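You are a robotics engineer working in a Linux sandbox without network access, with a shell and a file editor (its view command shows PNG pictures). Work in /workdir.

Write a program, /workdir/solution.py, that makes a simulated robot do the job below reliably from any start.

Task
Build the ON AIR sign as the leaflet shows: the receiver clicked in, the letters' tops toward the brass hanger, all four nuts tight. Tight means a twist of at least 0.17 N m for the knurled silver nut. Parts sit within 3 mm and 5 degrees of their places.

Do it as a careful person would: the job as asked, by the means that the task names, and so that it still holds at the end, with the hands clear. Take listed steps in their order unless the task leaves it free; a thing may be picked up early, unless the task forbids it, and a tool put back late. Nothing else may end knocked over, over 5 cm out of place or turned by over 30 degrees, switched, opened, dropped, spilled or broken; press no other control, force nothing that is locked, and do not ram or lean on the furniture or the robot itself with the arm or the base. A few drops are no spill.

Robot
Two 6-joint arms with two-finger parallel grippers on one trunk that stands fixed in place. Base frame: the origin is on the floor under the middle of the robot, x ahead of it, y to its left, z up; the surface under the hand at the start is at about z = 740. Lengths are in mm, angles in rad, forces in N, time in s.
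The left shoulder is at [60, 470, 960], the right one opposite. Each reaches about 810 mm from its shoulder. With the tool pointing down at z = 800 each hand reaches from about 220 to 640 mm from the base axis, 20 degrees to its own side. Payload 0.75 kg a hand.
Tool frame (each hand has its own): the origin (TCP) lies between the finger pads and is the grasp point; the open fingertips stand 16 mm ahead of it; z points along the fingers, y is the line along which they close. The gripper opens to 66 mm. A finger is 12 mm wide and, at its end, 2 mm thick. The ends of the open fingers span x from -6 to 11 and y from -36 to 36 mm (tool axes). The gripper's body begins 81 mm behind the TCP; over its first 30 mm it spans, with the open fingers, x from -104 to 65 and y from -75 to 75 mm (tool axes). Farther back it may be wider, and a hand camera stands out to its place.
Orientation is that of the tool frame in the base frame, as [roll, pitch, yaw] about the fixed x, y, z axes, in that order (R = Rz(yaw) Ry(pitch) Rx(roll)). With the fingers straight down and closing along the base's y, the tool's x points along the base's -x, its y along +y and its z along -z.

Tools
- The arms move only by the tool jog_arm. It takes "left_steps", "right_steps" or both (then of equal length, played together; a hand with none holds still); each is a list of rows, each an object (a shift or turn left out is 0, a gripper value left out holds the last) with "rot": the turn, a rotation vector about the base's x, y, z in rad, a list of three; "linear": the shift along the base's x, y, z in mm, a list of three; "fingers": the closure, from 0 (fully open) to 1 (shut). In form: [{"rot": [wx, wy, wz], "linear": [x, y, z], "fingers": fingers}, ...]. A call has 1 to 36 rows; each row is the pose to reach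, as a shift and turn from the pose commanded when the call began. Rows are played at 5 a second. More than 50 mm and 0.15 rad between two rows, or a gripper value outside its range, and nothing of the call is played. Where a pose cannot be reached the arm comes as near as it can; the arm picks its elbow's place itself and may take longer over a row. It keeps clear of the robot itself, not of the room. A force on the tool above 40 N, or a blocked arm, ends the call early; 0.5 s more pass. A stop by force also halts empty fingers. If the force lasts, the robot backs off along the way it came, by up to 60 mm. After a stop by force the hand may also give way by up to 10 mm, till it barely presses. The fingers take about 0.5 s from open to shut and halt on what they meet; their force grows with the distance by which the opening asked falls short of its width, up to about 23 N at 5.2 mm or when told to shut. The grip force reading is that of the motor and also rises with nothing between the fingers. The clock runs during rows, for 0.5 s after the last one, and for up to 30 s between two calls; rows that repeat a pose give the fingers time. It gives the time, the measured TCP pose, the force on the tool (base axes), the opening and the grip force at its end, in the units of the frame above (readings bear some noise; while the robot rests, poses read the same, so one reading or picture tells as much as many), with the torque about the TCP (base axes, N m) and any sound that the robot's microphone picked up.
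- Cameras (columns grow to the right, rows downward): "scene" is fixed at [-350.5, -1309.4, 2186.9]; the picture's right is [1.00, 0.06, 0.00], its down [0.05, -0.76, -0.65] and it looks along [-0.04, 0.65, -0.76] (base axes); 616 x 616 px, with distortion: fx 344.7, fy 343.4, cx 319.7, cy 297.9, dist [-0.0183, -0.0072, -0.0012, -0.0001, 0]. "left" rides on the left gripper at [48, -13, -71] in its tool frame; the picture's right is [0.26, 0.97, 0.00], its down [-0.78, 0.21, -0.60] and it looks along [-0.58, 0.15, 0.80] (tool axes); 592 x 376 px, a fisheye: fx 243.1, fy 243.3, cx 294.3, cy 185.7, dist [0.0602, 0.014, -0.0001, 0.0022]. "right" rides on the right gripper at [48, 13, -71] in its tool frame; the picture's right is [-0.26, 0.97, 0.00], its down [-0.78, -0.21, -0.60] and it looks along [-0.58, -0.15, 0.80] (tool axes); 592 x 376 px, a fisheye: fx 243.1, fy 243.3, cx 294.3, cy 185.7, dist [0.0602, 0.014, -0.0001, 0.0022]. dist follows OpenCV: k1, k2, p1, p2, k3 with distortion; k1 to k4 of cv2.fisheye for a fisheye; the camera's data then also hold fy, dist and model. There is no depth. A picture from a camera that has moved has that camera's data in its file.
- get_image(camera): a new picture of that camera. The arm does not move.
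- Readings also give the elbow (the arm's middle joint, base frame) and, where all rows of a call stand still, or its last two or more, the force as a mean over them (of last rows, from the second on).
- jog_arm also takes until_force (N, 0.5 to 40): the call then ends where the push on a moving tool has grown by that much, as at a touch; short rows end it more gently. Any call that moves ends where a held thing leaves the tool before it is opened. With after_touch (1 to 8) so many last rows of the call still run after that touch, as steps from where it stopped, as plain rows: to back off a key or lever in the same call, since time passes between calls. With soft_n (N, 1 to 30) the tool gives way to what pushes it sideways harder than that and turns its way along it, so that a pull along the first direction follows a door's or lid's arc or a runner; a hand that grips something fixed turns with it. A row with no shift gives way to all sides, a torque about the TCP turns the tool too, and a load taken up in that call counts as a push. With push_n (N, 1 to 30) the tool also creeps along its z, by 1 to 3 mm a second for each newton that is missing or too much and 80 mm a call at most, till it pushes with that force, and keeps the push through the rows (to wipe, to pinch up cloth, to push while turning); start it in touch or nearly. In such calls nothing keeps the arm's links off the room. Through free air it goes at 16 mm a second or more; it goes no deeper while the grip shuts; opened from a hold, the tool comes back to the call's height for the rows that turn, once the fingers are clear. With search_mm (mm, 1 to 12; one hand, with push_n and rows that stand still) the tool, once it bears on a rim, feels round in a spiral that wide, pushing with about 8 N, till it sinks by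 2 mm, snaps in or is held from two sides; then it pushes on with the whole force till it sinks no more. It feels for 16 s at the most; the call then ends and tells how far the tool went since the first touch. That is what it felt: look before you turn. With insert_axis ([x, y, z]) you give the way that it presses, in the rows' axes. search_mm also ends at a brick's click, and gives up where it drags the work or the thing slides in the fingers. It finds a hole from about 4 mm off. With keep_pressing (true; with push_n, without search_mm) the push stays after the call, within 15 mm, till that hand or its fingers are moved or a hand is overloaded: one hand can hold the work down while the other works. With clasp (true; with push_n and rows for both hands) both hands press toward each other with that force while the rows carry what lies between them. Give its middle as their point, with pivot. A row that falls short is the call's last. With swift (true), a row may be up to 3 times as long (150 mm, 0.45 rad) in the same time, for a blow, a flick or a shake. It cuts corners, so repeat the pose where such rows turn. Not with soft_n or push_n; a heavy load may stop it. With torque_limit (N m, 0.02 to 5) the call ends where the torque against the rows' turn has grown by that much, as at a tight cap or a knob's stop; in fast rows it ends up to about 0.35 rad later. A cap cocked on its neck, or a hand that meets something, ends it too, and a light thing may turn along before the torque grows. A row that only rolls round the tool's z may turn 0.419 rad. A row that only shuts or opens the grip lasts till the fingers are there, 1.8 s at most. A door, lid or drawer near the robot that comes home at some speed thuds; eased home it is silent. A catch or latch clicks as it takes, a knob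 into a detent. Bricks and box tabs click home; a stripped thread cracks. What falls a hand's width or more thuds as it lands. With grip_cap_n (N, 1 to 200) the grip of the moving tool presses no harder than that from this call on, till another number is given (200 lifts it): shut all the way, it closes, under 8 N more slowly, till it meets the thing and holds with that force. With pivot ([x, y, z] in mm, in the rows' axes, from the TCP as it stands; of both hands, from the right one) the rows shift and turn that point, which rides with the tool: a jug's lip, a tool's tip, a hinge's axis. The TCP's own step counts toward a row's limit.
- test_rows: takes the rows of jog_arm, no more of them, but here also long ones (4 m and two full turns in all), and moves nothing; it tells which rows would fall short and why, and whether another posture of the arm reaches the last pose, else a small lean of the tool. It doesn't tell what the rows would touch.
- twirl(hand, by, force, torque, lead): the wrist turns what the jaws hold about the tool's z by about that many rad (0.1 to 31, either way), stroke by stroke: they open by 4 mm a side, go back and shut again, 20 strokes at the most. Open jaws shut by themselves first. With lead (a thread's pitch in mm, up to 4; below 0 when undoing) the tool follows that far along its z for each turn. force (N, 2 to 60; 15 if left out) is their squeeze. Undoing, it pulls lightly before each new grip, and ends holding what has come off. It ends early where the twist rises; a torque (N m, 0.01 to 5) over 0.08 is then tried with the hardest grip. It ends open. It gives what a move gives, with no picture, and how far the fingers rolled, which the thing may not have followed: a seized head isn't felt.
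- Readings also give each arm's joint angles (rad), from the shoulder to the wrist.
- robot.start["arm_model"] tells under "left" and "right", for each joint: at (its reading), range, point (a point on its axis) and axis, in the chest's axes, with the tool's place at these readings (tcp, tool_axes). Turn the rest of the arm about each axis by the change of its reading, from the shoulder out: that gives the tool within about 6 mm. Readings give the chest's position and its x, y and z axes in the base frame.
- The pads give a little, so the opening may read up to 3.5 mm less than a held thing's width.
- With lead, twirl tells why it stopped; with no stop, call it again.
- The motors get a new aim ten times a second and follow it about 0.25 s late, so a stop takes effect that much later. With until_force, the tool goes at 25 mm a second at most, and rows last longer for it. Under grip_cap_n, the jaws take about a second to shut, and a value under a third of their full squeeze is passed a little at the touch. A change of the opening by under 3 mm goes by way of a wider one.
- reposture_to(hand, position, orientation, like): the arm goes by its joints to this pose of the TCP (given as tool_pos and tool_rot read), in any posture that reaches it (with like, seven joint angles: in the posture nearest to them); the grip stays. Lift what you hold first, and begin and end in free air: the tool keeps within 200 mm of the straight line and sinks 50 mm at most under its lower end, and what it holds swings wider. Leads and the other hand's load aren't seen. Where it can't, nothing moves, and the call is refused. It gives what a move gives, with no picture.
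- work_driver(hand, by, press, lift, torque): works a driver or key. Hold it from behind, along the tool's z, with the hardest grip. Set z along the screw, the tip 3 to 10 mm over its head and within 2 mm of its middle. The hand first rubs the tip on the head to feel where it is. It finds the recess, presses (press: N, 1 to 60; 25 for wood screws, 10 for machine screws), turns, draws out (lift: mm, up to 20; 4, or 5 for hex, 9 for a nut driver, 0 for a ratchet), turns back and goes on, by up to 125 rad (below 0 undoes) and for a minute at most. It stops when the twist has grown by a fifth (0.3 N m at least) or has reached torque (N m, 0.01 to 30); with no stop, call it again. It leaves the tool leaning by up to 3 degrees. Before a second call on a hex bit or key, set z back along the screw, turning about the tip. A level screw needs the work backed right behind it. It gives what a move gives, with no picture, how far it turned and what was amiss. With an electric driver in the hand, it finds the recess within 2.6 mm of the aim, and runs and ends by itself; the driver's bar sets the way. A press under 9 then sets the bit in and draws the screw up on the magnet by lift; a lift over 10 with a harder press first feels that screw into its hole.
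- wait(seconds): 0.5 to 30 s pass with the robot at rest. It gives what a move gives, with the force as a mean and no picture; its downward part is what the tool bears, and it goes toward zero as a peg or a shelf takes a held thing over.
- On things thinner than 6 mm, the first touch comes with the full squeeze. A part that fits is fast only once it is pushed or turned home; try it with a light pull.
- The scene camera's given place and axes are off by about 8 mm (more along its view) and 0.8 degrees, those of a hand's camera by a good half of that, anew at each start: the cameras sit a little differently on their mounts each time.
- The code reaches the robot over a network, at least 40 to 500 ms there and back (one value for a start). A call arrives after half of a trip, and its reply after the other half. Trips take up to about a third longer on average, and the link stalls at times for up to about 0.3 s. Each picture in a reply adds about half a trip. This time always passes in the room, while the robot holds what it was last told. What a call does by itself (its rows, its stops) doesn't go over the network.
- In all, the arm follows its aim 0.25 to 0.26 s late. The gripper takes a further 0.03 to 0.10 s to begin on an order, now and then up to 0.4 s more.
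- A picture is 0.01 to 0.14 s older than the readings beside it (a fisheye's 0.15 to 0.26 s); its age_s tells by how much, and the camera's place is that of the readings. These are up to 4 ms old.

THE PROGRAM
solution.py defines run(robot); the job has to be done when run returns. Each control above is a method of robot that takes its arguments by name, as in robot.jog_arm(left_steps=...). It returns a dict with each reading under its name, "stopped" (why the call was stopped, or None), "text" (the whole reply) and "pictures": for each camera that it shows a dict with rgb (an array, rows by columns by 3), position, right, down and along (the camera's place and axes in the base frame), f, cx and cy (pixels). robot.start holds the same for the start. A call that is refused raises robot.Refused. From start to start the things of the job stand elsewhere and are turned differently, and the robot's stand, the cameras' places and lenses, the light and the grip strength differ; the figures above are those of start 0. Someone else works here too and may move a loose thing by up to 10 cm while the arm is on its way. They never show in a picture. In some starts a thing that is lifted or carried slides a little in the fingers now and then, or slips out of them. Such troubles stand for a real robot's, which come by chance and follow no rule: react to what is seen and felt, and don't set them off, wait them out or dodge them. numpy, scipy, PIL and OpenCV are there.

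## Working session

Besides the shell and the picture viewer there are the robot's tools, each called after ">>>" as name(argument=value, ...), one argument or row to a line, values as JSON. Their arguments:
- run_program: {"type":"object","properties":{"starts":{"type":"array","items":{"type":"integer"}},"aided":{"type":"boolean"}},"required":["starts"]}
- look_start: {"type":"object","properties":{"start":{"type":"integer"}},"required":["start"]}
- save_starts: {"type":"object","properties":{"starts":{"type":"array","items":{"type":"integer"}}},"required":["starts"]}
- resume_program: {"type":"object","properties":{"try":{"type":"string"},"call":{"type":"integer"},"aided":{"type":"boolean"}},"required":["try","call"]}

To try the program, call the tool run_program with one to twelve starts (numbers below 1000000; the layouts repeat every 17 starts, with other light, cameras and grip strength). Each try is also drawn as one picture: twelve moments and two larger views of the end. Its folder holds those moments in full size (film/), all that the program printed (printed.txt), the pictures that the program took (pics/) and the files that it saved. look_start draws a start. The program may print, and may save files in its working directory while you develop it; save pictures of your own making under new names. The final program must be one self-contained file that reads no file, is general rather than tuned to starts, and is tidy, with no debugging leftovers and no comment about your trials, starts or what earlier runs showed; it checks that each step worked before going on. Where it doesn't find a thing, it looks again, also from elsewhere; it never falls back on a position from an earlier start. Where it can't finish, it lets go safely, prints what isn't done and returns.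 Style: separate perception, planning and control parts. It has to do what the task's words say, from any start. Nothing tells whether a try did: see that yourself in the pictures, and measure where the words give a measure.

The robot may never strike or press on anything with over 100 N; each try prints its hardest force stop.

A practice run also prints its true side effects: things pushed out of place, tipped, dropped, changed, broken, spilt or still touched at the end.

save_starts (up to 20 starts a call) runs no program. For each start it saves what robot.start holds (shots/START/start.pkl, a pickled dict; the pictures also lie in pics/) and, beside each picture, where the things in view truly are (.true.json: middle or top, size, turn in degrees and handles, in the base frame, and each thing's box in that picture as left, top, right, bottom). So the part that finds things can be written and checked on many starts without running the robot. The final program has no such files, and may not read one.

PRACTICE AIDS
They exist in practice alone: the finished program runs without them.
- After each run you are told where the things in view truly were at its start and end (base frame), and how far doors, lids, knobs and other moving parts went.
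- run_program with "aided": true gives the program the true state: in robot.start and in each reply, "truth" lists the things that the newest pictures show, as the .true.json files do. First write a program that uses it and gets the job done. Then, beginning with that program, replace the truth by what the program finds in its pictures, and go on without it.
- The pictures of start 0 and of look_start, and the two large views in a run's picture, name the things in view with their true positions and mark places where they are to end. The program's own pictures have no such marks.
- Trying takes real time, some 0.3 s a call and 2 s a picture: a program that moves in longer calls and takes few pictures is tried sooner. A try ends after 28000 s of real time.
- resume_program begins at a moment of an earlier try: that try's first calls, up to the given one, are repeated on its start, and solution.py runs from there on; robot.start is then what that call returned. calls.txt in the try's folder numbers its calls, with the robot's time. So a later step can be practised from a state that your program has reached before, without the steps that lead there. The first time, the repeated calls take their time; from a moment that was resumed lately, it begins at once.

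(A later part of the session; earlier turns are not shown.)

```bash
cd /workdir && cat src/c_edges.py
```

```text
# =====================================================================================
# Perception: pictures and outlines
# =====================================================================================

class Lens:
    """The fisheye of a hand camera."""

    def __init__(self, picture):
        self.focal = np.array([picture["f"], picture["fy"]], float)
        self.centre = np.array([picture["cx"], picture["cy"]], float)
        self.k = np.array(picture["dist"], float)
        self.size = picture["rgb"].shape[:2]

    def project(self, points):
        off = np.hypot(points[..., 0], points[..., 1]) + 1e-9
        angle = np.arctan2(off, points[..., 2])
        a2, k = angle * angle, self.k
        scale = angle * (1 + a2 * (k[0] + a2 * (k[1] + a2 * (k[2] + a2 * k[3])))) / off
        return points[..., :2] * scale[..., None] * self.focal + self.centre

    def blind(self, mount, gap):
        """The pixels that show no scene: the picture's rim and the fingers."""
        fingers = np.zeros(self.size, np.uint8)
        share = np.linspace(0, 1, 7)[:, None, None, None]
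        for side, hull in itertools.product((-1, 1), FINGER_HULLS):
            corners = np.array(hull, float)
            corners[:, 1] = side * (corners[:, 1] + gap / 2)
            corners = carry(inverse(mount), corners)
            lines = np.round(self.project(corners[:, None] * share + corners[None] * (1 - share))).astype(np.int32)
            for k, j, i in itertools.combinations(range(len(hull)), 3):
                cv2.fillPoly(fingers, [np.vstack([lines[:, i, j], lines[:, k, i], lines[:, j, k]])], 1)
        return np.maximum(self.rim(), cv2.dilate(fingers, cv2.getStructuringElement(cv2.MORPH_ELLIPSE, (7, 7))))

    def rim(self):
        rows, columns = np.indices(self.size)
        rim = (np.hypot(columns - self.centre[0], rows - self.centre[1]) > 293).astype(np.uint8)
        rim[:4] = rim[-4:] = rim[:, :4] = rim[:, -4:] = 1
        return rim


def sample(image, pixels):
    grid = pixels.reshape(-1, pixels.shape[-2], 2).astype(np.float32)
    values = cv2.remap(image, grid[..., 0], grid[..., 1], cv2.INTER_LINEAR, borderMode=cv2.BORDER_REPLICATE)
    return values.reshape(pixels.shape[:-1] + image.shape[2:])


@dataclass(eq=False)
class View:
    """A hand camera's picture, with the arm's state when it was taken."""
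    hand: str
    q: np.ndarray
    gap: float
    lens: Lens
    image: np.ndarray
    blind: np.ndarray = None
    wood: np.ndarray = None
    learnt: bool = False

    def shows(self, pixels):
        return sample(self.blind, pixels) == 0


# An outline has one row for each point on an edge: its place, the edge's direction, the
# direction out of the thing, and the way the colour changes going out (0: any way).
ANY, BRIGHTER, DARKER = np.zeros(3), np.full(3, 1 / 3), np.full(3, -1 / 3)
TO_WOOD, FROM_RED, FROM_SILVER = np.array([[0.5, 0.35, 0.15], [-0.55, 0.45, 0.3], [0.25, -0.25, -0.9]])


def edge_rows(points, along, outward, colour):
    return np.hstack([np.broadcast_to(part, points.shape) for part in (points, along, outward, colour)])


def edge_line(a, b, outward, colour, count):
    a, b = np.array(a, float), np.array(b, float)
    return edge_rows(a + (np.arange(count)[:, None] + 0.5) / count * (b - a), (b - a) / norm(b - a), outward, colour)


def edge_rectangle(half, z, colour, pitch, corner, centre=(0, 0), hollow=False):
    sides = []
    for axis, sign in itertools.product((0, 1), (-1, 1)):
        out, run = sign * np.eye(3)[axis], (half[1 - axis] - corner) * np.eye(3)[1 - axis]
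        middle = np.r_[centre, z] + out * half[axis]
        sides.append(edge_line(middle - run, middle + run, -out if hollow else out, colour, int(2 * norm(run) / pitch)))
    return np.vstack(sides)


def edge_circle(centre, radius, colour, count, hollow=False):
    angle = np.arange(count) * 2 * np.pi / count
    out = np.c_[np.cos(angle), np.sin(angle), 0 * angle]
    return edge_rows(centre + radius * out, np.cross(UP, out), -out if hollow else out, colour)


def edge_flanks(centre, radius, low, high, eye, colour, count):
    """The two sides of an upright cylinder."""
    towards = eye[:2] - centre
    far = max(norm(towards), 1e-6)
    if far < 4 * radius:
        return np.zeros((0, 12))
    towards, cosine = towards / far, radius / far
    across = np.sqrt(1 - cosine**2) * np.array([-towards[1], towards[0]])
    outs = [cosine * towards + sign * across for sign in (-1, 1)]
    return np.vstack([edge_line(np.r_[centre + radius * out, low], np.r_[centre + radius * out, high],
                                np.r_[out, 0], colour, count) for out in outs])


def lifted(edges, height):
    return edges + height * np.eye(12)[2]


def facing(edges, eye):
    sight = eye - edges[:, :3]
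    return (sight * edges[:, 6:9]).sum(1) / norm(sight, axis=1)


def silhouette(top, depth, eye, least=0.03):
    """Of a slab: its top edges on the far side, its bottom edges on the near side."""
    face = facing(top, eye)
    bottom = top[face > least].copy()
    bottom[:, 2] -= depth
    bottom[:, 8] = -1
    return np.vstack([top[face <= 0.03], bottom])


SPINE, SPINE_ALONG = letter_spine(2.5)
SPINE_TREE = cKDTree(letter_spine(1.0)[0])


def on_letter(xy, margin):
    return np.isfinite(SPINE_TREE.query(xy, distance_upper_bound=LETTER_RADIUS + margin)[0])


def crossing(eye, points, z):
    """Where the lines of sight to these points cross a level."""
    return (eye + (points - eye) * ((z - eye[2]) / (points[:, 2] - eye[2]))[:, None])[:, :2]


def hides(kind, a, eye, points):
    """Which of the points below it a thing with the pose `a` hides from the eye."""
    points, eye = carry(inverse(a), points), carry(inverse(a), eye)
    low, high = (LETTER_FOOT, LETTER_AXIS) if kind == "plate" else (-HEIGHT[kind], 0)
    at = np.array([crossing(eye, points, z) for z in np.linspace(low, high, 3)])
    if kind == "plate":
        within = on_letter(at, 1.5)
    elif kind == "frame":
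        within = np.all(np.abs(at) < np.add(PANEL, 2), axis=2) & np.any(np.abs(at) > np.subtract(WINDOW, 2), axis=2)
    elif kind == "receiver":
        within = np.all(np.abs(at) < np.add(RECEIVER, 1), axis=2)
    else:
        within = norm(at, axis=2) < RADIUS[kind] + 1
    return within.any(0) & (points[:, 2] < low - 0.5)


def finger_outline(eye, gap):
    edges = []
    for side in (-1, 1):
        def at(x, out, z):
            return np.array([x, side * (gap / 2 + out), z])
        inner_face_seen = gap / 2 - side * eye[1]
        if inner_face_seen > 8:
            edges.append(edge_line(at(-2.54, 0.45, 11.1), at(-25.19, 6.86, -50), [-1, -0.3 * side, 0], BRIGHTER, 30))
        if inner_face_seen > 12:
            edges.append(edge_line(at(0.4, 0.04, FINGERTIP), at(6.5, 0.04, FINGERTIP), UP, BRIGHTER, 8))
        edges.append(edge_line(at(9.69, 3.96, 11.4), at(16.12, 18.41, -21), [0.3, side, 0.3], BRIGHTER, 24))
    return np.vstack(edges)


def stud_outline(eye, stud, low=0.0):
    tip = edge_circle(np.r_[stud, STUD_HEIGHT], 2.2, ANY, 12)
    flanks = edge_flanks(stud, STUD_RADIUS, low + 4, STUD_HEIGHT - 3, eye, ANY, max(0, int((48 - low) / 4)))
    return np.vstack([tip[facing(tip, eye) < -0.2], flanks])


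def foot_outline(eye, centre, kind):
    """The sides and the near bottom edge of a dark spacer."""
    foot = edge_circle(centre, RADIUS[kind], BRIGHTER, 24)
    flanks = edge_flanks(centre[:2], RADIUS[kind], centre[2] + 1, centre[2] + HEIGHT[kind] - 3, eye, BRIGHTER, 4)
    return np.vstack([foot[facing(foot, eye) > 0.05], flanks])


def board_outline(eye, receiver_in=False):
    edges = [silhouette(edge_rectangle(PANEL, 0, TO_WOOD, 5, 9), 11.5, eye),
             silhouette(edge_rectangle(SOCKET_OUTER, SOCKET_HEIGHT, DARKER, 3, 2, SOCKET_AT), SOCKET_HEIGHT, eye)]
    if receiver_in:
        edges[1] = edges[1][facing(edges[1], eye) > -0.1]
        top = edge_rectangle(RECEIVER, SEAT["receiver"], DARKER, 3, 2, SOCKET_AT)
        edges.append(top[facing(top, eye) < -0.35])
    else:
        inner = edge_rectangle(SOCKET_INNER, SOCKET_HEIGHT, DARKER, 3, 4, SOCKET_AT, hollow=True)
        edges.append(silhouette(inner, SOCKET_HEIGHT, eye))
    return np.vstack(edges)


FRAME_RIM, FRAME_WINDOW = edge_rectangle(PANEL, 0, ANY, 5, 9), edge_rectangle((71.8, 46.7), 0, ANY, 5, 3, hollow=True)


def fitted_frame_outline(eye):
    """Over the dark board, it is the window's upper edge that stands out."""
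    return np.vstack([silhouette(FRAME_RIM, SHEET, eye, 0.3), np.c_[FRAME_WINDOW[:, :9], np.tile(DARKER, (len(FRAME_WINDOW), 1))]])


def frame_outline(eye):
    holes = [edge_circle(np.r_[stud, 0], BORE["frame"], DARKER, 12, hollow=True) for stud in STUDS]
    return np.vstack([silhouette(rim, SHEET, eye, 0.3) for rim in (FRAME_RIM, FRAME_WINDOW)] + holes)


def plate_outline(eye):
    """The letters, which are walls with a rounded top and foot, where they don't overlap in the picture."""
    edges = []
    for sign in (-1, 1):
        out = sign * np.c_[SPINE_ALONG[:, 1], -SPINE_ALONG[:, 0]]
        aside = ((eye[:2] - SPINE) * out).sum(1)
        axis = np.where(aside > LETTER_RADIUS, LETTER_FOOT, LETTER_AXIS)
        angle = np.arctan2(eye[2] - axis, aside) - np.arccos(np.minimum(1, LETTER_RADIUS / np.hypot(aside, eye[2] - axis)))
        outward = np.c_[out * np.cos(angle)[:, None], np.sin(angle)]
        edges.append(edge_rows(np.c_[SPINE, axis] + LETTER_RADIUS * outward, np.c_[SPINE_ALONG, 0 * angle], outward, FROM_RED))
    edges = np.vstack(edges)
    beside = edges[:, :3] + 1.2 * edges[:, 6:9]
    return edges[~np.any([on_letter(crossing(eye, beside, z), 0) for z in np.linspace(LETTER_FOOT, LETTER_AXIS, 3)], axis=0)]


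def receiver_outline(eye):
    return edge_rectangle(RECEIVER, 0, FROM_SILVER, 2, 2)


def round_outline(eye, kind):
    radius, origin = FACE_RADIUS[kind], np.zeros(3)
    rim = edge_circle(origin, radius, TO_WOOD if kind == "short" else FROM_SILVER, 36)
    if kind == "short":
        edges = [silhouette(rim, HEIGHT[kind], eye), edge_flanks(origin[:2], radius, -12, -2, eye, TO_WOOD, 5)]
    else:
        edges = [rim]
    if kind != "nut":
        edges.append(edge_circle(origin, BORE[kind], DARKER, 14, hollow=True))
    return np.vstack(edges)


def held_round_outline(eye, kind):
    """Between the fingers a part's faces mirror all sorts of things, so any change of colour counts."""
    top, origin = edge_circle(np.zeros(3), FACE_RADIUS[kind], ANY, 36), np.zeros(2)
    foot = lifted(edge_circle(np.zeros(3), FACE_RADIUS[kind], ANY, 24), -HEIGHT[kind])
    edges = [top, foot[facing(foot, eye) > 0.1], edge_flanks(origin, RADIUS[kind], 2 - HEIGHT[kind], -3, eye, ANY, 6)]
    if kind != "nut":
        edges.append(edge_circle(np.zeros(3), BORE[kind], ANY, 14, hollow=True))
    return np.vstack(edges)


OUTLINES = {"board": board_outline, "frame": frame_outline, "plate": plate_outline, "receiver": receiver_outline,
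            **{kind: functools.partial(round_outline, kind=kind) for kind in ROUND}}


# =====================================================================================
# Perception: fitting outlines to pictures
# =====================================================================================

@dataclass
class Fit:
    """A thing's pose, how firmly the picture fixes it, and how much of its outline agrees."""
    pose: np.ndarray
    firmness: np.ndarray
    agreeing: int
    shown: int

    @property
    def share(self):
        return self.agreeing / max(self.shown, 1)


def projected(view, seen, edges):
    """Pixels, outward normals and tangents of the edges of a thing with the pose `seen` in the camera."""
    points = carry(seen, edges[:, :3])
    pixels = view.lens.project(points)
    along = view.lens.project(points + 0.1 * edges[:, 3:6] @ seen[:3, :3].T) - pixels
    along /= norm(along, axis=1, keepdims=True) + 1e-12
    out = view.lens.project(points + 0.1 * edges[:, 6:9] @ seen[:3, :3].T) - pixels
    normal = np.c_[along[:, 1], -along[:, 0]]
    return pixels, normal * np.where((normal * out).sum(1) < 0, -1, 1)[:, None], along


def contrast(change, colour):
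    return np.where(np.any(colour != 0, axis=-1), (change * colour).sum(-1), norm(change, axis=-1) / 1.732)


def find_edges(view, seen, edges, reach):
    """Looks across each edge for the nearest strong change of colour."""
    pixels, normal, along = projected(view, seen, edges)
    shown = view.shows(pixels)
    if not shown.any():
        return None
    edges, pixels, normal, along = edges[shown], pixels[shown], normal[shown], along[shown]
    offsets = np.arange(-reach - 1, reach + 1.01, 0.5)
    strip = pixels[:, None] + offsets[:, None] * normal[:, None]
    colours = sum(sample(view.image, strip + k * along[:, None]) for k in (-1, 0, 1)) / 3
    score, offsets = contrast(colours[:, 2:] - colours[:, :-2], edges[:, None, 9:]), offsets[1:-1]
    peak = (score[:, 1:-1] >= score[:, :-2]) & (score[:, 1:-1] > score[:, 2:]) & view.shows(strip[:, 2:-2])
    merit = peak * np.sqrt(np.maximum(score[:, 1:-1], 0)) * np.exp(-0.5 * (offsets[1:-1] / reach) ** 2)
    best, rows = merit.argmax(1) + 1, np.arange(len(edges))
    before, top, after = score[rows, best - 1], score[rows, best], score[rows, best + 1]
    offset = offsets[best] + 0.25 * (before - after) / np.minimum(before - 2 * top + after, -1e-6)
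    weight = np.where((merit.max(1) > 0) & (top > 2.5), np.minimum(top / 12, 1), 0)
    return edges[:, :3], pixels + np.clip(offset, -reach, reach)[:, None] * normal, normal, weight


def fit_outline(shots, guess, doubt, reaches, play=0.8):
    """Fits one pose to the shots, each (view, camera pose, outline).

    `doubt` is the guess's covariance. Edges are sought within each of `reaches` in turn, and agree within `play` (pixels).
    """
    thing, prior = guess, np.linalg.inv(doubt)
    firmness, agreeing, shown = np.zeros((6, 6)), 0, 0
    for reach in reaches:
        found = [(view, inverse(camera), find_edges(view, inverse(camera) @ thing,
                                                    outline(carry(inverse(thing), camera[:3, 3])), reach))
                 for view, camera, outline in shots]
        for turn in range(4):
            tolerance = max(play / 2, reach / (3 + 1.5 * turn))
            firmness, pull, agreeing, shown = np.zeros((6, 6)), np.zeros(6), 0, 0
            for view, to_camera, edges in found:
                if edges is None:
                    continue
                points, targets, normal, weight = edges
                pixels = view.lens.project(carry(to_camera @ thing, points + 0.01 * np.eye(4, 3, -1)[:, None]))
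                miss = ((targets - pixels[0]) * normal).sum(1)
                slope = 100 * ((pixels[1:] - pixels[0]) * normal).sum(2).T
                slope = np.c_[slope, np.cross(points, slope)]
                trust = weight / (1 + (miss / tolerance) ** 2) ** 2 / tolerance**2
                firmness += slope.T @ (trust[:, None] * slope)
                pull += slope.T @ (trust * miss)
                agreeing += int(((weight > 0) & (np.abs(miss) < play)).sum())
                shown += len(miss)
            thing = stepped(thing, np.linalg.solve(firmness + prior, pull + prior @ step_between(thing, guess)))
    return Fit(thing, firmness, agreeing, shown)


def slide_outline(view, camera, outline, guess, span, turns=(0.0,)):
    """Slides and turns an outline in its own plane to where the picture's edges suit it best."""
    scale = norm(camera[:3, 3] - guess[:3, 3]) / view.lens.focal[0]
    pitch = max(1.2 * scale, span / 14)
    blur = max(1.0, 0.7 * pitch / scale)
    image = cv2.GaussianBlur(view.image, (0, 0), 0.6 * blur)
    ticks = np.arange(-np.ceil(span / pitch), np.ceil(span / pitch) + 1) * pitch
    shifts = np.array([(x, y, 0) for x in ticks for y in ticks if np.hypot(x, y) <= span + pitch])
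    best = (-np.inf, guess)
    for turn in turns:
        thing = guess @ pose(axes=rot_z(turn))
        seen = inverse(camera) @ thing
        edges = outline(inverse(seen)[:3, 3])
        edges = edges[::len(edges) // 130 + 1]
        normal = projected(view, seen, edges)[1]
        pixels = view.lens.project(carry(seen, edges[:, :3] + shifts[:, None]))
        change = sample(image, pixels + blur * normal) - sample(image, pixels - blur * normal)
        shown = view.shows(pixels)
        score = (np.tanh(contrast(change, edges[:, 9:]) / 30) * shown).sum(1) / (shown.sum(1) + 0.2 * len(edges))
        best = max(best, (score.max(), thing @ pose(shifts[score.argmax()])), key=lambda entry: entry[0])
    return best[1]


def fit_mount(views, nominal):
    """Where a camera sits on its gripper, from the outlines of the fingers in its pictures."""
    shots = [(View(v.hand, v.q, v.gap, v.lens, np.minimum(v.image, 110), v.lens.rim()), np.eye(4),
              functools.partial(finger_outline, gap=v.gap)) for v in views]
    about_camera = adjoint(nominal)
    doubt = about_camera @ spread(3, 3, 0.006, 0.006) @ about_camera.T
    starts = [np.zeros(3)] + [sign * 3 * np.eye(3)[axis] for axis in (0, 1) for sign in (-1, 1)]
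    fits = [fit_outline(shots[:3], inverse(pose(start) @ nominal), doubt, (24, 14, 8, 4, 2)) for start in starts]
    rough = max(fits, key=lambda fit: fit.agreeing)
    fit = fit_outline(shots, rough.pose, doubt, (4, 2, 2))
    return inverse(fit.pose), fit.share
```

```bash
cd /workdir && ls runs | tail -40; ls *.py; cat x4.py; cat lg.py; cat dv.py
```

```text
002_start0
003_start10
003_start16
003_start3
003_start6
004_start10
004_start6
005_start0
005_start1
005_start11
005_start12
005_start13
005_start15
005_start2
005_start4
005_start5
005_start7
005_start8
005_start9
006_start23
006_start6
007_start23
007_start40
007_start57
007_start6
008_start13
008_start2
008_start3
008_start6
009_start2
an2.py
ba2.py
ba3.py
ba4.py
board.py
board2.py
cal.py
data.py
dv.py
edge.py
explib.py
fing.py
frame.py
jm.py
kin.py
lay.py
lg.py
solution.py
t1.py
t10.py
t11.py
t12.py
t13.py
t14.py
t15.py
t16.py
t17.py
t18.py
t19.py
t2.py
t3.py
t4.py
t5.py
t6.py
t7.py
t8.py
t9.py
tb.py
tt.py
view.py
x1.py
x2.py
x3.py
x4.py
def _run(robot):
    b=Builder(robot); a=b.arms; a._read(robot.start); h='left'; a.lag[h]=np.zeros(6)
    def show(tag):
        r=a.reading; z=Rotation.from_euler('xyz',r[h+'_tool_rot']).as_matrix()[:,2]; T=r.get('truth') or []
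        trace(tag,'q6 %.3f'%a.q[h][5],'Mz %.3f'%np.dot(r[h+'_moment'],z),np.array(r[h+'_wrist_force']),a.gap(h),[(t['centre'],t['yaw']) for t in T if 'board' in t['name'] or ('nut' in t['name'] and np.hypot(t['centre'][0]-373,t['centre'][1]-37)<30)],r['stopped'],r.get('heard'))
    show('start'); a.roll(h,3.45); show('rolled'); a.look(h)
    for i in range(45):
        z=Rotation.from_euler('xyz',a.reading[h+'_tool_rot']).as_matrix()[:,2]
        a._read(robot.jog_arm(left_steps=[{'rot':(z*.02).tolist()}]*2)); show(i)
        if i%3==2: a.look(h)
import pickle,sys,re
def load(run): return pickle.load(open(f'/workdir/runs/{run}/log.pkl','rb'))
if __name__=='__main__':
    st,log=load(sys.argv[1])
    for i in map(int,sys.argv[2:]):
        n,k,r=log[i-1]; k={a:(b if 'steps' not in a else (len(b),b[-1])) for a,b in k.items()}
        print(i,n,k); print('   ',{a:b for a,b in r.items() if not re.match('left_|right_|chest|truth|pictures|text',a)}); print('   ',' | '.join(l for l in r['text'].split('\n') if not re.match('(left|right)_(tool|joint|elbow)|chest',l)))
import pickle,json,glob,sys,time
for f in sorted(glob.glob('/workdir/src/[a-z]_*.py')): exec(compile(open(f).read(),f,'exec'))
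np.set_printoptions(precision=2,suppress=True,linewidth=220)
def trace(*a): pass
def grid(ims,out='tmp/a.png',cols=2,scale=1,rot=False):
    ims=[cv2.resize(np.ascontiguousarray(np.clip(i[::-1,::-1] if rot else i,0,255).astype(np.uint8)),None,fx=scale,fy=scale,interpolation=cv2.INTER_CUBIC) for i in ims]
    ims=[np.dstack([i]*3) if i.ndim==2 else i for i in ims]
    h=max(i.shape[0] for i in ims); w=max(i.shape[1] for i in ims)
    M=np.zeros(((len(ims)+cols-1)//cols*h,cols*w,3),np.uint8)
    for k,i in enumerate(ims):
        M[k//cols*h:k//cols*h+i.shape[0],k%cols*w:k%cols*w+i.shape[1]]=i
        cv2.putText(M,str(k),(k%cols*w+3,k//cols*h+14),0,0.5,(255,255,0),1)
    cv2.imwrite(out,M[:,:,::-1])
def mkview(h,r,p): return View(h,np.array(r[h+'_joint angles'])[[0,1,3,4,5,6]],r[h+'_finger_gap'],Lens(p),cv2.GaussianBlur(p['rgb'].astype(np.float32),(0,0),.7))
def nominal(st,h):
    p=st['pictures'][h]; return inverse(pose(st[h+'_tool_pos'],Rotation.from_euler('xyz',st[h+'_tool_rot']).as_matrix()))@pose(p['position'],np.c_[p['right'],p['down'],p['along']])
def loadviews(run):
    st,log=pickle.load(open(f'runs/{run}/log.pkl','rb')); last=st; V=[]
    for i,(n,k,r) in enumerate(log):
        if 'left_tool_pos' in r: last=r
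        if n=='get_image' and k['camera']!='scene': v=mkview(k['camera'],last,r['pictures'][k['camera']]); v.i=i; v.truth=r.get('truth'); V.append(v)
    return st,V
KIND={'studded back board':'board','gold frame':'frame','lettered clear plate':'plate','long silver spacer':'long','short black spacer':'short','white receiver':'receiver','knurled silver nut':'nut'}
def truth(s):
    s%=17; T=[]
    for h in ('scene','left','right'):
        for t in json.load(open(f'shots/{s}/pics/000_{h}.true.json'))['things']:
            if t['name'] in KIND and not any(u['name']==t['name'] and np.hypot(*np.subtract(u['centre'],t['centre'])[:2])<3 for u in T): T.append(t)
    T=[(KIND[t['name']],np.array(t['centre'],float),np.radians(t['yaw'])) for t in T]
    T+={2:[('long',np.array([560.,-166,752]),0)],12:[('short',np.array([429.,348,747]),0)],13:[('short',np.array([548.,-88,747]),0)]}.get(s,[])
    return [(k,c-(rot_z(y)@[0,12,0] if k=='board' else 0),y) for k,c,y in T]
def overlay(v,cam,items,scale=2,gamma=.8):
    im=cv2.resize((255*(v.image/255.)**gamma).astype(np.uint8),None,fx=scale,fy=scale,interpolation=cv2.INTER_CUBIC)
    for outline,T in items:
        seen=inverse(cam)@T; E=outline(inverse(seen)[:3,3]); f=find_edges(v,seen,E,2)
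        if f is None: continue
        uv=v.lens.project(carry(seen,f[0])); r=((f[1]-uv)*f[2]).sum(1)
        for u,w,e in zip(uv,f[3],r): cv2.circle(im,tuple(int(round(a)) for a in (u+.5)*scale-.5),1,(0,220,0) if w>0 and abs(e)<.8 else (255,0,255),-1)
    return im
_VC={}
def snap(run,call):
    """calibration, scene, load at the last snapshot at or before call; and a function giving prepared views by call number"""
    S=pickle.load(open(f'runs/{run}/snaps.pkl','rb')); d=S[max(k for k in S if k<=call)]
    t=lambda x: x and Thing(*x)
    C=Calibration(); vars(C).update(d['cal']); sc=Scene(); vars(sc).update(d['scene'])
    sc.parts=[t(p) for p in d['parts']]; sc.panels={k:t(p) for k,p in d['panels'].items()}
    if run not in _VC: _VC.clear(); _VC[run]={v.i+1:v for v in loadviews(run)[1]}
    def view(i):
        v=_VC[run][i]
        if v.blind is None: v.blind=v.lens.blind(C.mount[v.hand],v.gap); v.wood=table_colour(v,C.camera(v))
        return v
    return C,sc,{k:t(p) for k,p in d['load'].items()},view
def true_board(v):
    for t in v.truth or []:
        if 'board' in t['name']: y=np.radians(t['yaw']); return level_pose(np.array(t['centre'])-rot_z(y)@[0,12,0],754,y)
```

```bash
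cd /workdir && grep -n "FIT nut" runs/008_start2/trace.txt; awk '$1>=430' runs/008_start2/trace.txt | grep -v " board \| nudge \| held " | cut -c1-260 | head -90
```

```text
591:483 FIT nut 3 right 397.60
657:556 FIT nut 0 right 461.23
729:638 FIT nut 2 left 481.79
801:720 FIT nut 1 left 533.43
431 aim short 3 h 2.6 [-0.32 -0.11 -0.  ] yaw 0.29
433 depths [3.7] aside [ 0.63 -0.3 ] F [-2.5, 3.5, -0.9]
434 moved left [386.58  41.06 800.87] by 23.38 miss [-0.06 -0.47  3.14] [-0.02  0.24 -0.44]
435 depths [23.57] aside [ 0.29 -0.36] F [-2.2, 3.5, 2.2]
437 moved left [387.28  39.41 848.89] by 46.00 miss [-1.    0.71 -1.22] [-0.37  0.38 -0.09]
439 STEP plate
439 TAKE plate right [ 555.42 -420.11] lean 0.00 cost 0.11
440 moved right [ 546.14 -423.95  847.78] by 286.30 miss [-2.79  1.52 -1.31] [ 0.04  0.25 -0.  ]
441 panel plate 398 0.85 [ 555.34 -419.45  757.87] 0.12
442 moved right [ 546.15 -423.33  799.96] by 46.79 miss [-2.03  1.18 -1.77] [-0.21  0.45 -0.21]
443 panel plate 261 0.71 [ 555.44 -419.57  757.82] 0.11
444 moved right [ 546.2  -423.34  775.91] by 22.48 miss [-1.69 -0.06 -1.03] [-0.18  0.23  0.09]
445 panel plate 250 0.68 [ 554.5  -419.52  757.69] 0.11
446 grip lettered plate 5.20 5.60
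447 moved right [ 544.62 -423.52  814.89] by 40.00 miss [-2.74  0.05 -1.97] [-0.07  0.51 -0.01]
448 FIT plate None right 501.26
449 moved left [280. 400. 930.] by 408.68 miss [-1.29  0.64  0.04] [-0.11 -0.18  0.04]
450 moved right [310.21 -41.89 851.92] by 497.35 miss [ 0.21 -1.5  -1.73] [ 0.18 -0.04  0.21]
452 moved right [309.48 -43.25 837.12] by 13.32 miss [-1.08 -1.13  0.05] [ 0.17 -0.24  0.23]
466 aim plate 3 h 3.2 [ 1.87 -0.29 -0.27  1.59 -0.29  0.25  1.59 -0.09  0.25  1.87 -0.09 -0.26] yaw -0.10
468 depths [5.01 7.99 6.69 3.71] aside [0.91 0.37 1.22 0.32 1.22 0.12 0.91 0.17] F [-0.8, -3.2, -2.4]
469 moved right [309.96 -43.55 819.27] by 7.11 miss [0.14 0.96 1.45] [-0.32 -0.12 -0.03]
470 depths [11.04 11.92 11.82 10.94] aside [-0.29  1.45  0.    1.43  0.    1.23 -0.29  1.24] F [-0.3, 0.9, -1.2]
472 moved right [310.49 -42.7  850.26] by 29.47 miss [-0.62  0.77 -0.25] [-0.31  0.04 -0.03]
474 STEP nut
474 TAKE nut right [ 318.51 -225.17] lean 0.00 cost 0.00
475 moved right [ 318.87 -224.82  829.35] by 273.37 miss [ 0.19 -0.57  1.98] [-0.2  -0.01 -0.07]
476 part nut 36 1.00 [-1.18  0.11 -0.15]
477 moved right [ 317.9  -224.14  783.35] by 47.96 miss [ 0.31 -0.21  0.51] [-0.32  0.    0.03]
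478 part nut 36 1.00 [-0.07  0.41 -0.34]
479 moved right [ 318.04 -223.75  759.35] by 24.65 miss [0.61 0.62 0.26] [-0.13 -0.1   0.21]
480 part nut 36 1.00 [ 0.27  0.16 -0.74]
481 grip knurled nut 24.10 25.00
482 moved right [ 318.54 -223.12  799.71] by 40.00 miss [ 0.79  1.12 -1.53] [-0.14 -0.23 -0.05]
483 FIT nut 3 right 397.60
484 moved right [ 259.29 -127.94  849.09] by 1052.03 miss [-0.25 -1.02  0.31] [-0.34  0.13 -0.17]
486 moved right [ 260.25 -126.99  834.48] by 15.12 miss [-1.54  0.13  0.41] [-0.3  -0.17  0.04]
498 aim nut 3 h 2.5 [-0.12  0.21 -0.  ] yaw -0.91
500 depths [1.01] aside [-0.24  1.21] F [0.0, -2.3, 5.4]
501 jog right {'torque_limit': 0.3} [ 261.03 -126.79  827.68] [1.8, 3.3, -3.1] 24.10 
502 jog right {'torque_limit': 0.3} [ 261.02 -127.19  827.66] [-0.1, -0.5, -3.2] 23.80 
502 stroke 0 5.81 [ 261.02 -127.19  827.66] [0.2, 0.08, 0.1] 23.80
507 jog right {'torque_limit': 0.3} [ 260.62 -127.2   828.06] [0.6, 2.7, 1.1] 23.80 
507 stroke 1 4.19 [ 260.62 -127.2   828.06] [-0.06, -0.03, 0.01] 23.80
512 jog right {'torque_limit': 0.3} [ 261.33 -127.26  828.98] [-0.1, -1.1, 0.4] 23.40 
512 stroke 2 4.20 [ 261.33 -127.26  828.98] [-0.07, 0.01, -0.07] 23.40
517 jog right {'torque_limit': 0.3} [ 258.83 -128.3   828.8 ] [-3.3, -5.4, 0.0] 23.40 
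517 stroke 3 4.19 [ 258.83 -128.3   828.8 ] [0.11, 0.06, 0.02] 23.40
522 jog right {'torque_limit': 0.3} [ 259.64 -125.95  829.22] [-1.3, -1.6, -0.4] 23.40 
522 stroke 4 4.21 [ 259.64 -125.95  829.22] [0.18, 0.04, 0.07] 23.40
527 jog right {'torque_limit': 0.3} [ 259.53 -126.23  829.54] [-1.7, -2.5, 0.7] 23.40 
527 stroke 5 4.19 [ 259.53 -126.23  829.54] [0.08, -0.07, -0.04] 23.40
532 jog right {'torque_limit': 0.3} [ 259.97 -125.82  829.68] [-1.1, 0.4, -0.6] 23.40 
532 stroke 6 4.20 [ 259.97 -125.82  829.68] [-0.05, -0.1, 0.09] 23.40
537 jog right {'torque_limit': 0.3} [ 260.48 -125.81  829.99] [-0.6, -0.4, 0.3] 23.40 
537 stroke 7 4.20 [ 260.48 -125.81  829.99] [-0.1, -0.09, 0.09] 23.40
542 stroke 8 3.83 [ 259.92 -120.04  831.43] [-0.08, 0.06, -0.06] 0.00
545 moved right [ 260.51 -120.35  849.95] by 18.64 miss [2.27 4.2  7.24] [-0.53  0.78 -0.1 ]
547 STEP nut
547 TAKE nut right [ 492.56 -246.06] lean 0.00 cost 0.03
548 moved right [ 492.81 -245.62  829.35] by 842.00 miss [0.08 1.8  3.84] [-0.15  0.62  0.06]
549 part nut 36 1.00 [-1.27  0.59  0.02]
550 moved right [ 491.54 -245.04  783.35] by 50.12 miss [0.15 1.81 2.03] [-0.53  0.55  0.11]
551 part nut 36 1.00 [0.97 0.77 0.23]
552 moved right [ 492.5  -244.27  759.35] by 26.59 miss [0.22 0.62 0.27] [-0.13  0.01  0.02]
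553 part nut 36 1.00 [-1.15 -0.33 -0.39]
554 grip knurled nut 24.10 25.00
555 moved right [ 493.02 -243.25  799.73] by 40.00 miss [-1.91 -1.23 -0.82] [-0.06  0.3  -0.23]
556 FIT nut 0 right 461.23
557 moved right [ 378.09 -135.87  848.99] by 634.24 miss [ 0.05 -1.28 -2.09] [ 0.34 -0.22  0.06]
559 moved right [ 378.57 -134.34  833.71] by 13.85 miss [0.78 0.19 0.3 ] [-0.1  -0.18  0.21]
574 aim nut 3 h 1.5 [-0.53 -1.7  -0.03] yaw 0.77
576 depths [1.91] aside [-0.91  0.17] F [-2.0, -1.8, 3.0]
577 jog right {'torque_limit': 0.3} [ 376.98 -133.86  826.35] [1.0, 1.6, -1.0] 23.80 
577 stroke 0 1.35 [ 376.98 -133.86  826.35] [0.11, 0.53, 0.07] 23.80
582 jog right {'torque_limit': 0.3} [ 378.42 -131.82  828.72] [2.2, 2.1, 0.7] 23.40 
582 stroke 1 4.19 [ 378.42 -131.82  828.72] [0.11, 0.41, 0.09] 23.40
587 jog right {'torque_limit': 0.3} [ 378.03 -134.21  826.97] [-4.7, -5.4, -1.0] 23.40 
587 stroke 2 4.19 [ 378.03 -134.21  826.97] [0.01, 0.05, 0.03] 23.40
592 jog right {'torque_limit': 0.3} [ 378.59 -133.04  828.76] [2.2, 1.5, 0.2] 23.40 
592 stroke 3 4.20 [ 378.59 -133.04  828.76] [0.08, 0.42, 0.01] 23.40
597 jog right {'torque_limit': 0.3} [ 378.56 -134.05  828.72] [-1.0, -1.9, -0.5] 23.40 
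597 stroke 4 4.19 [ 378.56 -134.05  828.72] [-0.05, 0.19, 0.1] 23.40
602 jog right {'torque_limit': 0.3} [ 378.77 -134.35  828.82] [-2.4, -4.0, 0.5] 23.40 
602 stroke 5 4.20 [ 378.77 -134.35  828.82] [0.12, -0.01, 0.14] 23.40
607 jog right {'torque_limit': 0.3} [ 379.34 -133.39  828.79] [1.4, 0.7, 0.4] 23.40 
607 stroke 6 4.20 [ 379.34 -133.39  828.79] [-0.02, 0.23, 0.15] 23.40
612 jog right {'torque_limit': 0.3} [ 379.94 -133.7   828.87] [2.0, 2.2, 2.5] 23.40 
612 stroke 7 4.19 [ 379.94 -133.7   828.87] [-0.07, 0.22, 0.07] 23.40
617 jog right {'torque_limit': 0.3} [ 379.63 -133.92  828.25] [1.5, 1.4, -0.7] 23.40 
```

```bash
cd /workdir && cut -c1-220 runs/009_start2/trace.txt | grep -v " jog " | awk 'NR<4 || NR%3==0' | head -30; tail -22 runs/009_start2/printed.txt; ls runs/009_start2; grep -n "stroke" runs/008_start2/trace.txt | tail -22 | cut -c1-150
```

```text
0 start q6 1.257 Mz 0.048 [-5.9  9.6  0.9] 23.40 [([326.0, -47.0, 774.0], -89.0), ([371.0, 38.0, 809.0], 2.0)] None None
1 rolled q6 -2.182 Mz -0.235 [ 1.2 -1.5  3.3] 23.40 [([326.0, -47.0, 774.0], -89.0), ([372.0, 37.0, 809.0], 167.0)] None None
3 0 q6 -2.197 Mz -0.234 [-1.7  0.9  2.6] 23.40 [([326.0, -47.0, 774.0], -89.0), ([372.0, 37.0, 809.0], 166.0)] None None
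7 3 q6 -2.259 Mz -0.289 [-2.2  2.9  0.7] 23.40 [([326.0, -47.0, 774.0], -89.0), ([372.0, 37.0, 809.0], 162.0)] None None
11 6 q6 -2.320 Mz -0.282 [-2.8  1.   1.9] 23.40 [([326.0, -47.0, 774.0], -89.0), ([372.0, 37.0, 809.0], 159.0)] None None
15 9 q6 -2.374 Mz -0.271 [-6.1  7.9  0.2] 23.40 [([326.0, -48.0, 774.0], -89.0), ([372.0, 37.0, 809.0], 156.0)] None None
19 12 q6 -2.440 Mz -0.299 [-4.9  6.3  0.6] 23.40 [([326.0, -48.0, 774.0], -89.0), ([372.0, 37.0, 809.0], 152.0)] None None
23 15 q6 -2.505 Mz -0.282 [-1.9  3.2  1. ] 23.40 [([326.0, -48.0, 774.0], -89.0), ([372.0, 37.0, 809.0], 149.0)] None None
27 18 q6 -2.562 Mz -0.350 [ 1.3 -0.5  2.6] 23.40 [([326.0, -48.0, 774.0], -89.0), ([372.0, 37.0, 809.0], 146.0)] None None
31 21 q6 -2.625 Mz -0.414 [ 0.4 -1.2  1.5] 23.40 [([326.0, -48.0, 774.0], -89.0), ([372.0, 37.0, 809.0], 143.0)] None None
35 24 q6 -2.684 Mz -0.437 [-0.5  0.1  0.4] 23.40 [([326.0, -48.0, 774.0], -89.0), ([372.0, 37.0, 809.0], 140.0)] None None
39 27 q6 -2.742 Mz -0.413 [-0.3 -0.3  2.3] 23.40 [([326.0, -48.0, 774.0], -89.0), ([372.0, 37.0, 809.0], 137.0)] None None
43 30 q6 -2.807 Mz -0.384 [ 0.9 -0.9  1.6] 23.40 [([326.0, -48.0, 774.0], -89.0), ([372.0, 37.0, 809.0], 135.0)] None None
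47 33 q6 -2.864 Mz -0.395 [0.1 0.1 0.9] 23.80 [([326.0, -48.0, 774.0], -89.0), ([372.0, 37.0, 809.0], 134.0)] None None
51 36 q6 -2.934 Mz -0.355 [ 2.8 -5.5  2.9] 23.80 [([326.0, -48.0, 774.0], -89.0), ([372.0, 37.0, 809.0], 133.0)] None None
55 39 q6 -2.988 Mz -0.351 [-3.   4.5 -0.2] 24.10 [([326.0, -48.0, 774.0], -89.0), ([372.0, 37.0, 809.0], 133.0)] None None
59 42 q6 -3.047 Mz -0.305 [-4.9  8.6 -0.8] 24.10 [([326.0, -48.0, 775.0], -89.0), ([372.0, 37.0, 809.0], 133.0)] None None
calls.txt
film
film.png
log.pkl
pics
printed.txt
snaps.pkl
solution.py
trace.txt
701:602 stroke 5 4.20 [ 378.77 -134.35  828.82] [0.12, -0.01, 0.14] 23.40
704:607 stroke 6 4.20 [ 379.34 -133.39  828.79] [-0.02, 0.23, 0.15] 23.40
707:612 stroke 7 4.19 [ 379.94 -133.7   828.87] [-0.07, 0.22, 0.07] 23.40
710:617 stroke 8 4.18 [ 379.63 -133.92  828.25] [-0.06, 0.2, 0.08] 23.40
759:660 stroke 0 -0.15 [256.2   32.63 827.36] [0.14, -0.11, 0.11] 23.80
762:665 stroke 1 -4.19 [256.42  33.95 825.75] [0.0, -0.19, 0.13] 22.80
765:670 stroke 2 -4.20 [253.35  36.63 828.08] [-0.05, -0.16, 0.01] 23.40
768:675 stroke 3 -4.20 [254.87  34.39 829.33] [0.18, -0.06, 0.16] 23.40
771:680 stroke 4 -4.21 [254.98  34.2  829.23] [-0.01, -0.08, -0.02] 23.40
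774:685 stroke 5 -4.20 [254.77  34.33 828.8 ] [0.05, 0.0, 0.08] 23.40
777:690 stroke 6 -4.21 [255.18  33.73 829.3 ] [0.22, -0.1, 0.02] 23.40
780:695 stroke 7 -4.19 [254.88  33.93 829.2 ] [-0.08, -0.13, 0.11] 23.40
783:700 stroke 8 -4.20 [255.36  33.41 831.02] [0.14, -0.24, 0.1] 23.10
829:740 stroke 0 -4.65 [373.58  37.1  826.15] [-0.13, 0.05, 0.03] 23.40
832:745 stroke 1 -4.20 [374.27  36.1  824.76] [-0.32, 0.04, 0.06] 23.40
835:750 stroke 2 -4.20 [375.5   35.07 826.43] [-0.14, 0.18, 0.14] 23.40
838:755 stroke 3 -4.21 [375.43  35.46 824.92] [-0.07, 0.04, 0.08] 23.40
841:760 stroke 4 -4.20 [374.57  36.44 822.84] [-0.17, 0.37, 0.03] 23.40
844:765 stroke 5 -4.20 [375.04  36.44 824.73] [0.02, 0.27, 0.1] 23.40
847:770 stroke 6 -4.20 [373.79  37.73 821.13] [-0.06, 0.12, -0.08] 23.40
850:775 stroke 7 -4.20 [372.58  38.26 822.52] [-0.19, 0.16, 0.1] 23.40
853:780 stroke 8 -3.97 [373.63  37.73 825.97] [-0.08, 0.12, -0.25] 23.40
```

```bash
cd /workdir && cat t15.py | head -50; python lg.py 008_start2 500 501 503 504; grep -h "snap\|pop\|thud" runs/008_*/trace.txt | cut -c1-300
```

```text
from dv import *
from lg import load
run=sys.argv[1]; st,log=load(run)
def P(r,h): return pose(r[h+'_tool_pos'],Rotation.from_euler('xyz',r[h+'_tool_rot']).as_matrix())
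def sag(K,q):
    reach = norm((carry(K.forward(q), -K.HAND * UP) - K.shoulder)[:2]) / 500
    return np.array([0.0, 0.005 - 0.0256 * reach, -0.013, -0.001, 0.004, 0.005])
for h in HANDS:
    K=Kinematics(h); C=P(st,h); seg=[]; segs=[('start',seg)]
    for i,(n,k,r) in enumerate(log):
        if n!='jog_arm' or h+'_steps' not in k or 'refused' in r: continue
        row=k[h+'_steps'][-1]
        if r['stopped'] or 'push_n' in k:
            C=P(r,h); seg=[]; segs.append(('%d %s %s'%(i+1,[a for a in k if 'steps' not in a],(r['stopped'] or '')[:40]),seg)); continue
        C=pose(C[:3,3]+row.get('linear',[0,0,0]),rot(row.get('rot',[0,0,0]))@C[:3,:3])
        q=K.backward(P(r,h)); Cs=K.forward(q+sag(K,q))
        seg.append(np.r_[Cs[:3,3]-C[:3,3],1000*step_between(C,Cs)[3:]])
    for n,s in segs:
        if len(s)>3: print(h,n,len(s),'mean',np.mean(s,0),'sd',np.std(s,0))
    print('   start',P(st,h)[:3,3],1000*step_between(P(st,h),tool_pose([0,0,0]))[3:])
500 get_image {'camera': 'right'}
    {'stopped': None, 'taken': ''}
    taken
501 jog_arm {'right_steps': (30, {'linear': [1.5900436238052862, 1.8162049623611694, 6.173576407431824], 'rot': [0.004876960867829019, 0.08408354919992456, 2.4088755250907212]}), 'torque_limit': 0.3}
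    {'stopped': None, 't': 830.9, "right joints allow a turn about the tool's z of": [1.92, -4.014]}
    t: 830.9 | left_wrist_force: [-0.1, -0.4, -0.5] | left_moment: [-0.01, 0.0, 0.02] | left_finger_gap: 65.8 | left_finger_force: 0.0 | right_wrist_force: [1.8, 3.3, -3.1] | right_moment: [0.19, 0.14, 0.06] | right_finger_gap: 24.1 | right_finger_force: 33.0 | right joints allow a turn about the tool's z of: [1.92, -4.014]
503 get_image {'camera': 'right'}
    {'stopped': None, 'taken': ''}
    taken
504 jog_arm {'right_steps': (3, {'fingers': 0.5303030303030303})}
    {'stopped': None, 't': 836.6, "right joints allow a turn about the tool's z of": [0.0, -5.934]}
    t: 836.6 | left_wrist_force: [-0.6, -1.4, 0.0] | left_mean force: [-0.03, -0.1, 0.15] | left_moment: [0.02, 0.02, 0.0] | left_finger_gap: 65.8 | left_finger_force: 0.1 | right_wrist_force: [0.9, 2.2, -1.3] | right_mean force: [0.85, 2.12, -1.92] | right_moment: [0.0, -0.09, -0.04] | right_finger_gap: 30.8 | right_finger_force: 0.1 | right joints allow a turn about the tool's z of: [0.0, -5.934]
147 jog left {'push_n': 9} [311.75 -12.74 777.23] [-2.9, 3.7, 13.3] 22.80 heard: snap
124 jog left {'push_n': 9} [328.74 -12.59 778.21] [-0.4, 1.0, 12.6] 22.80 heard: snap
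```

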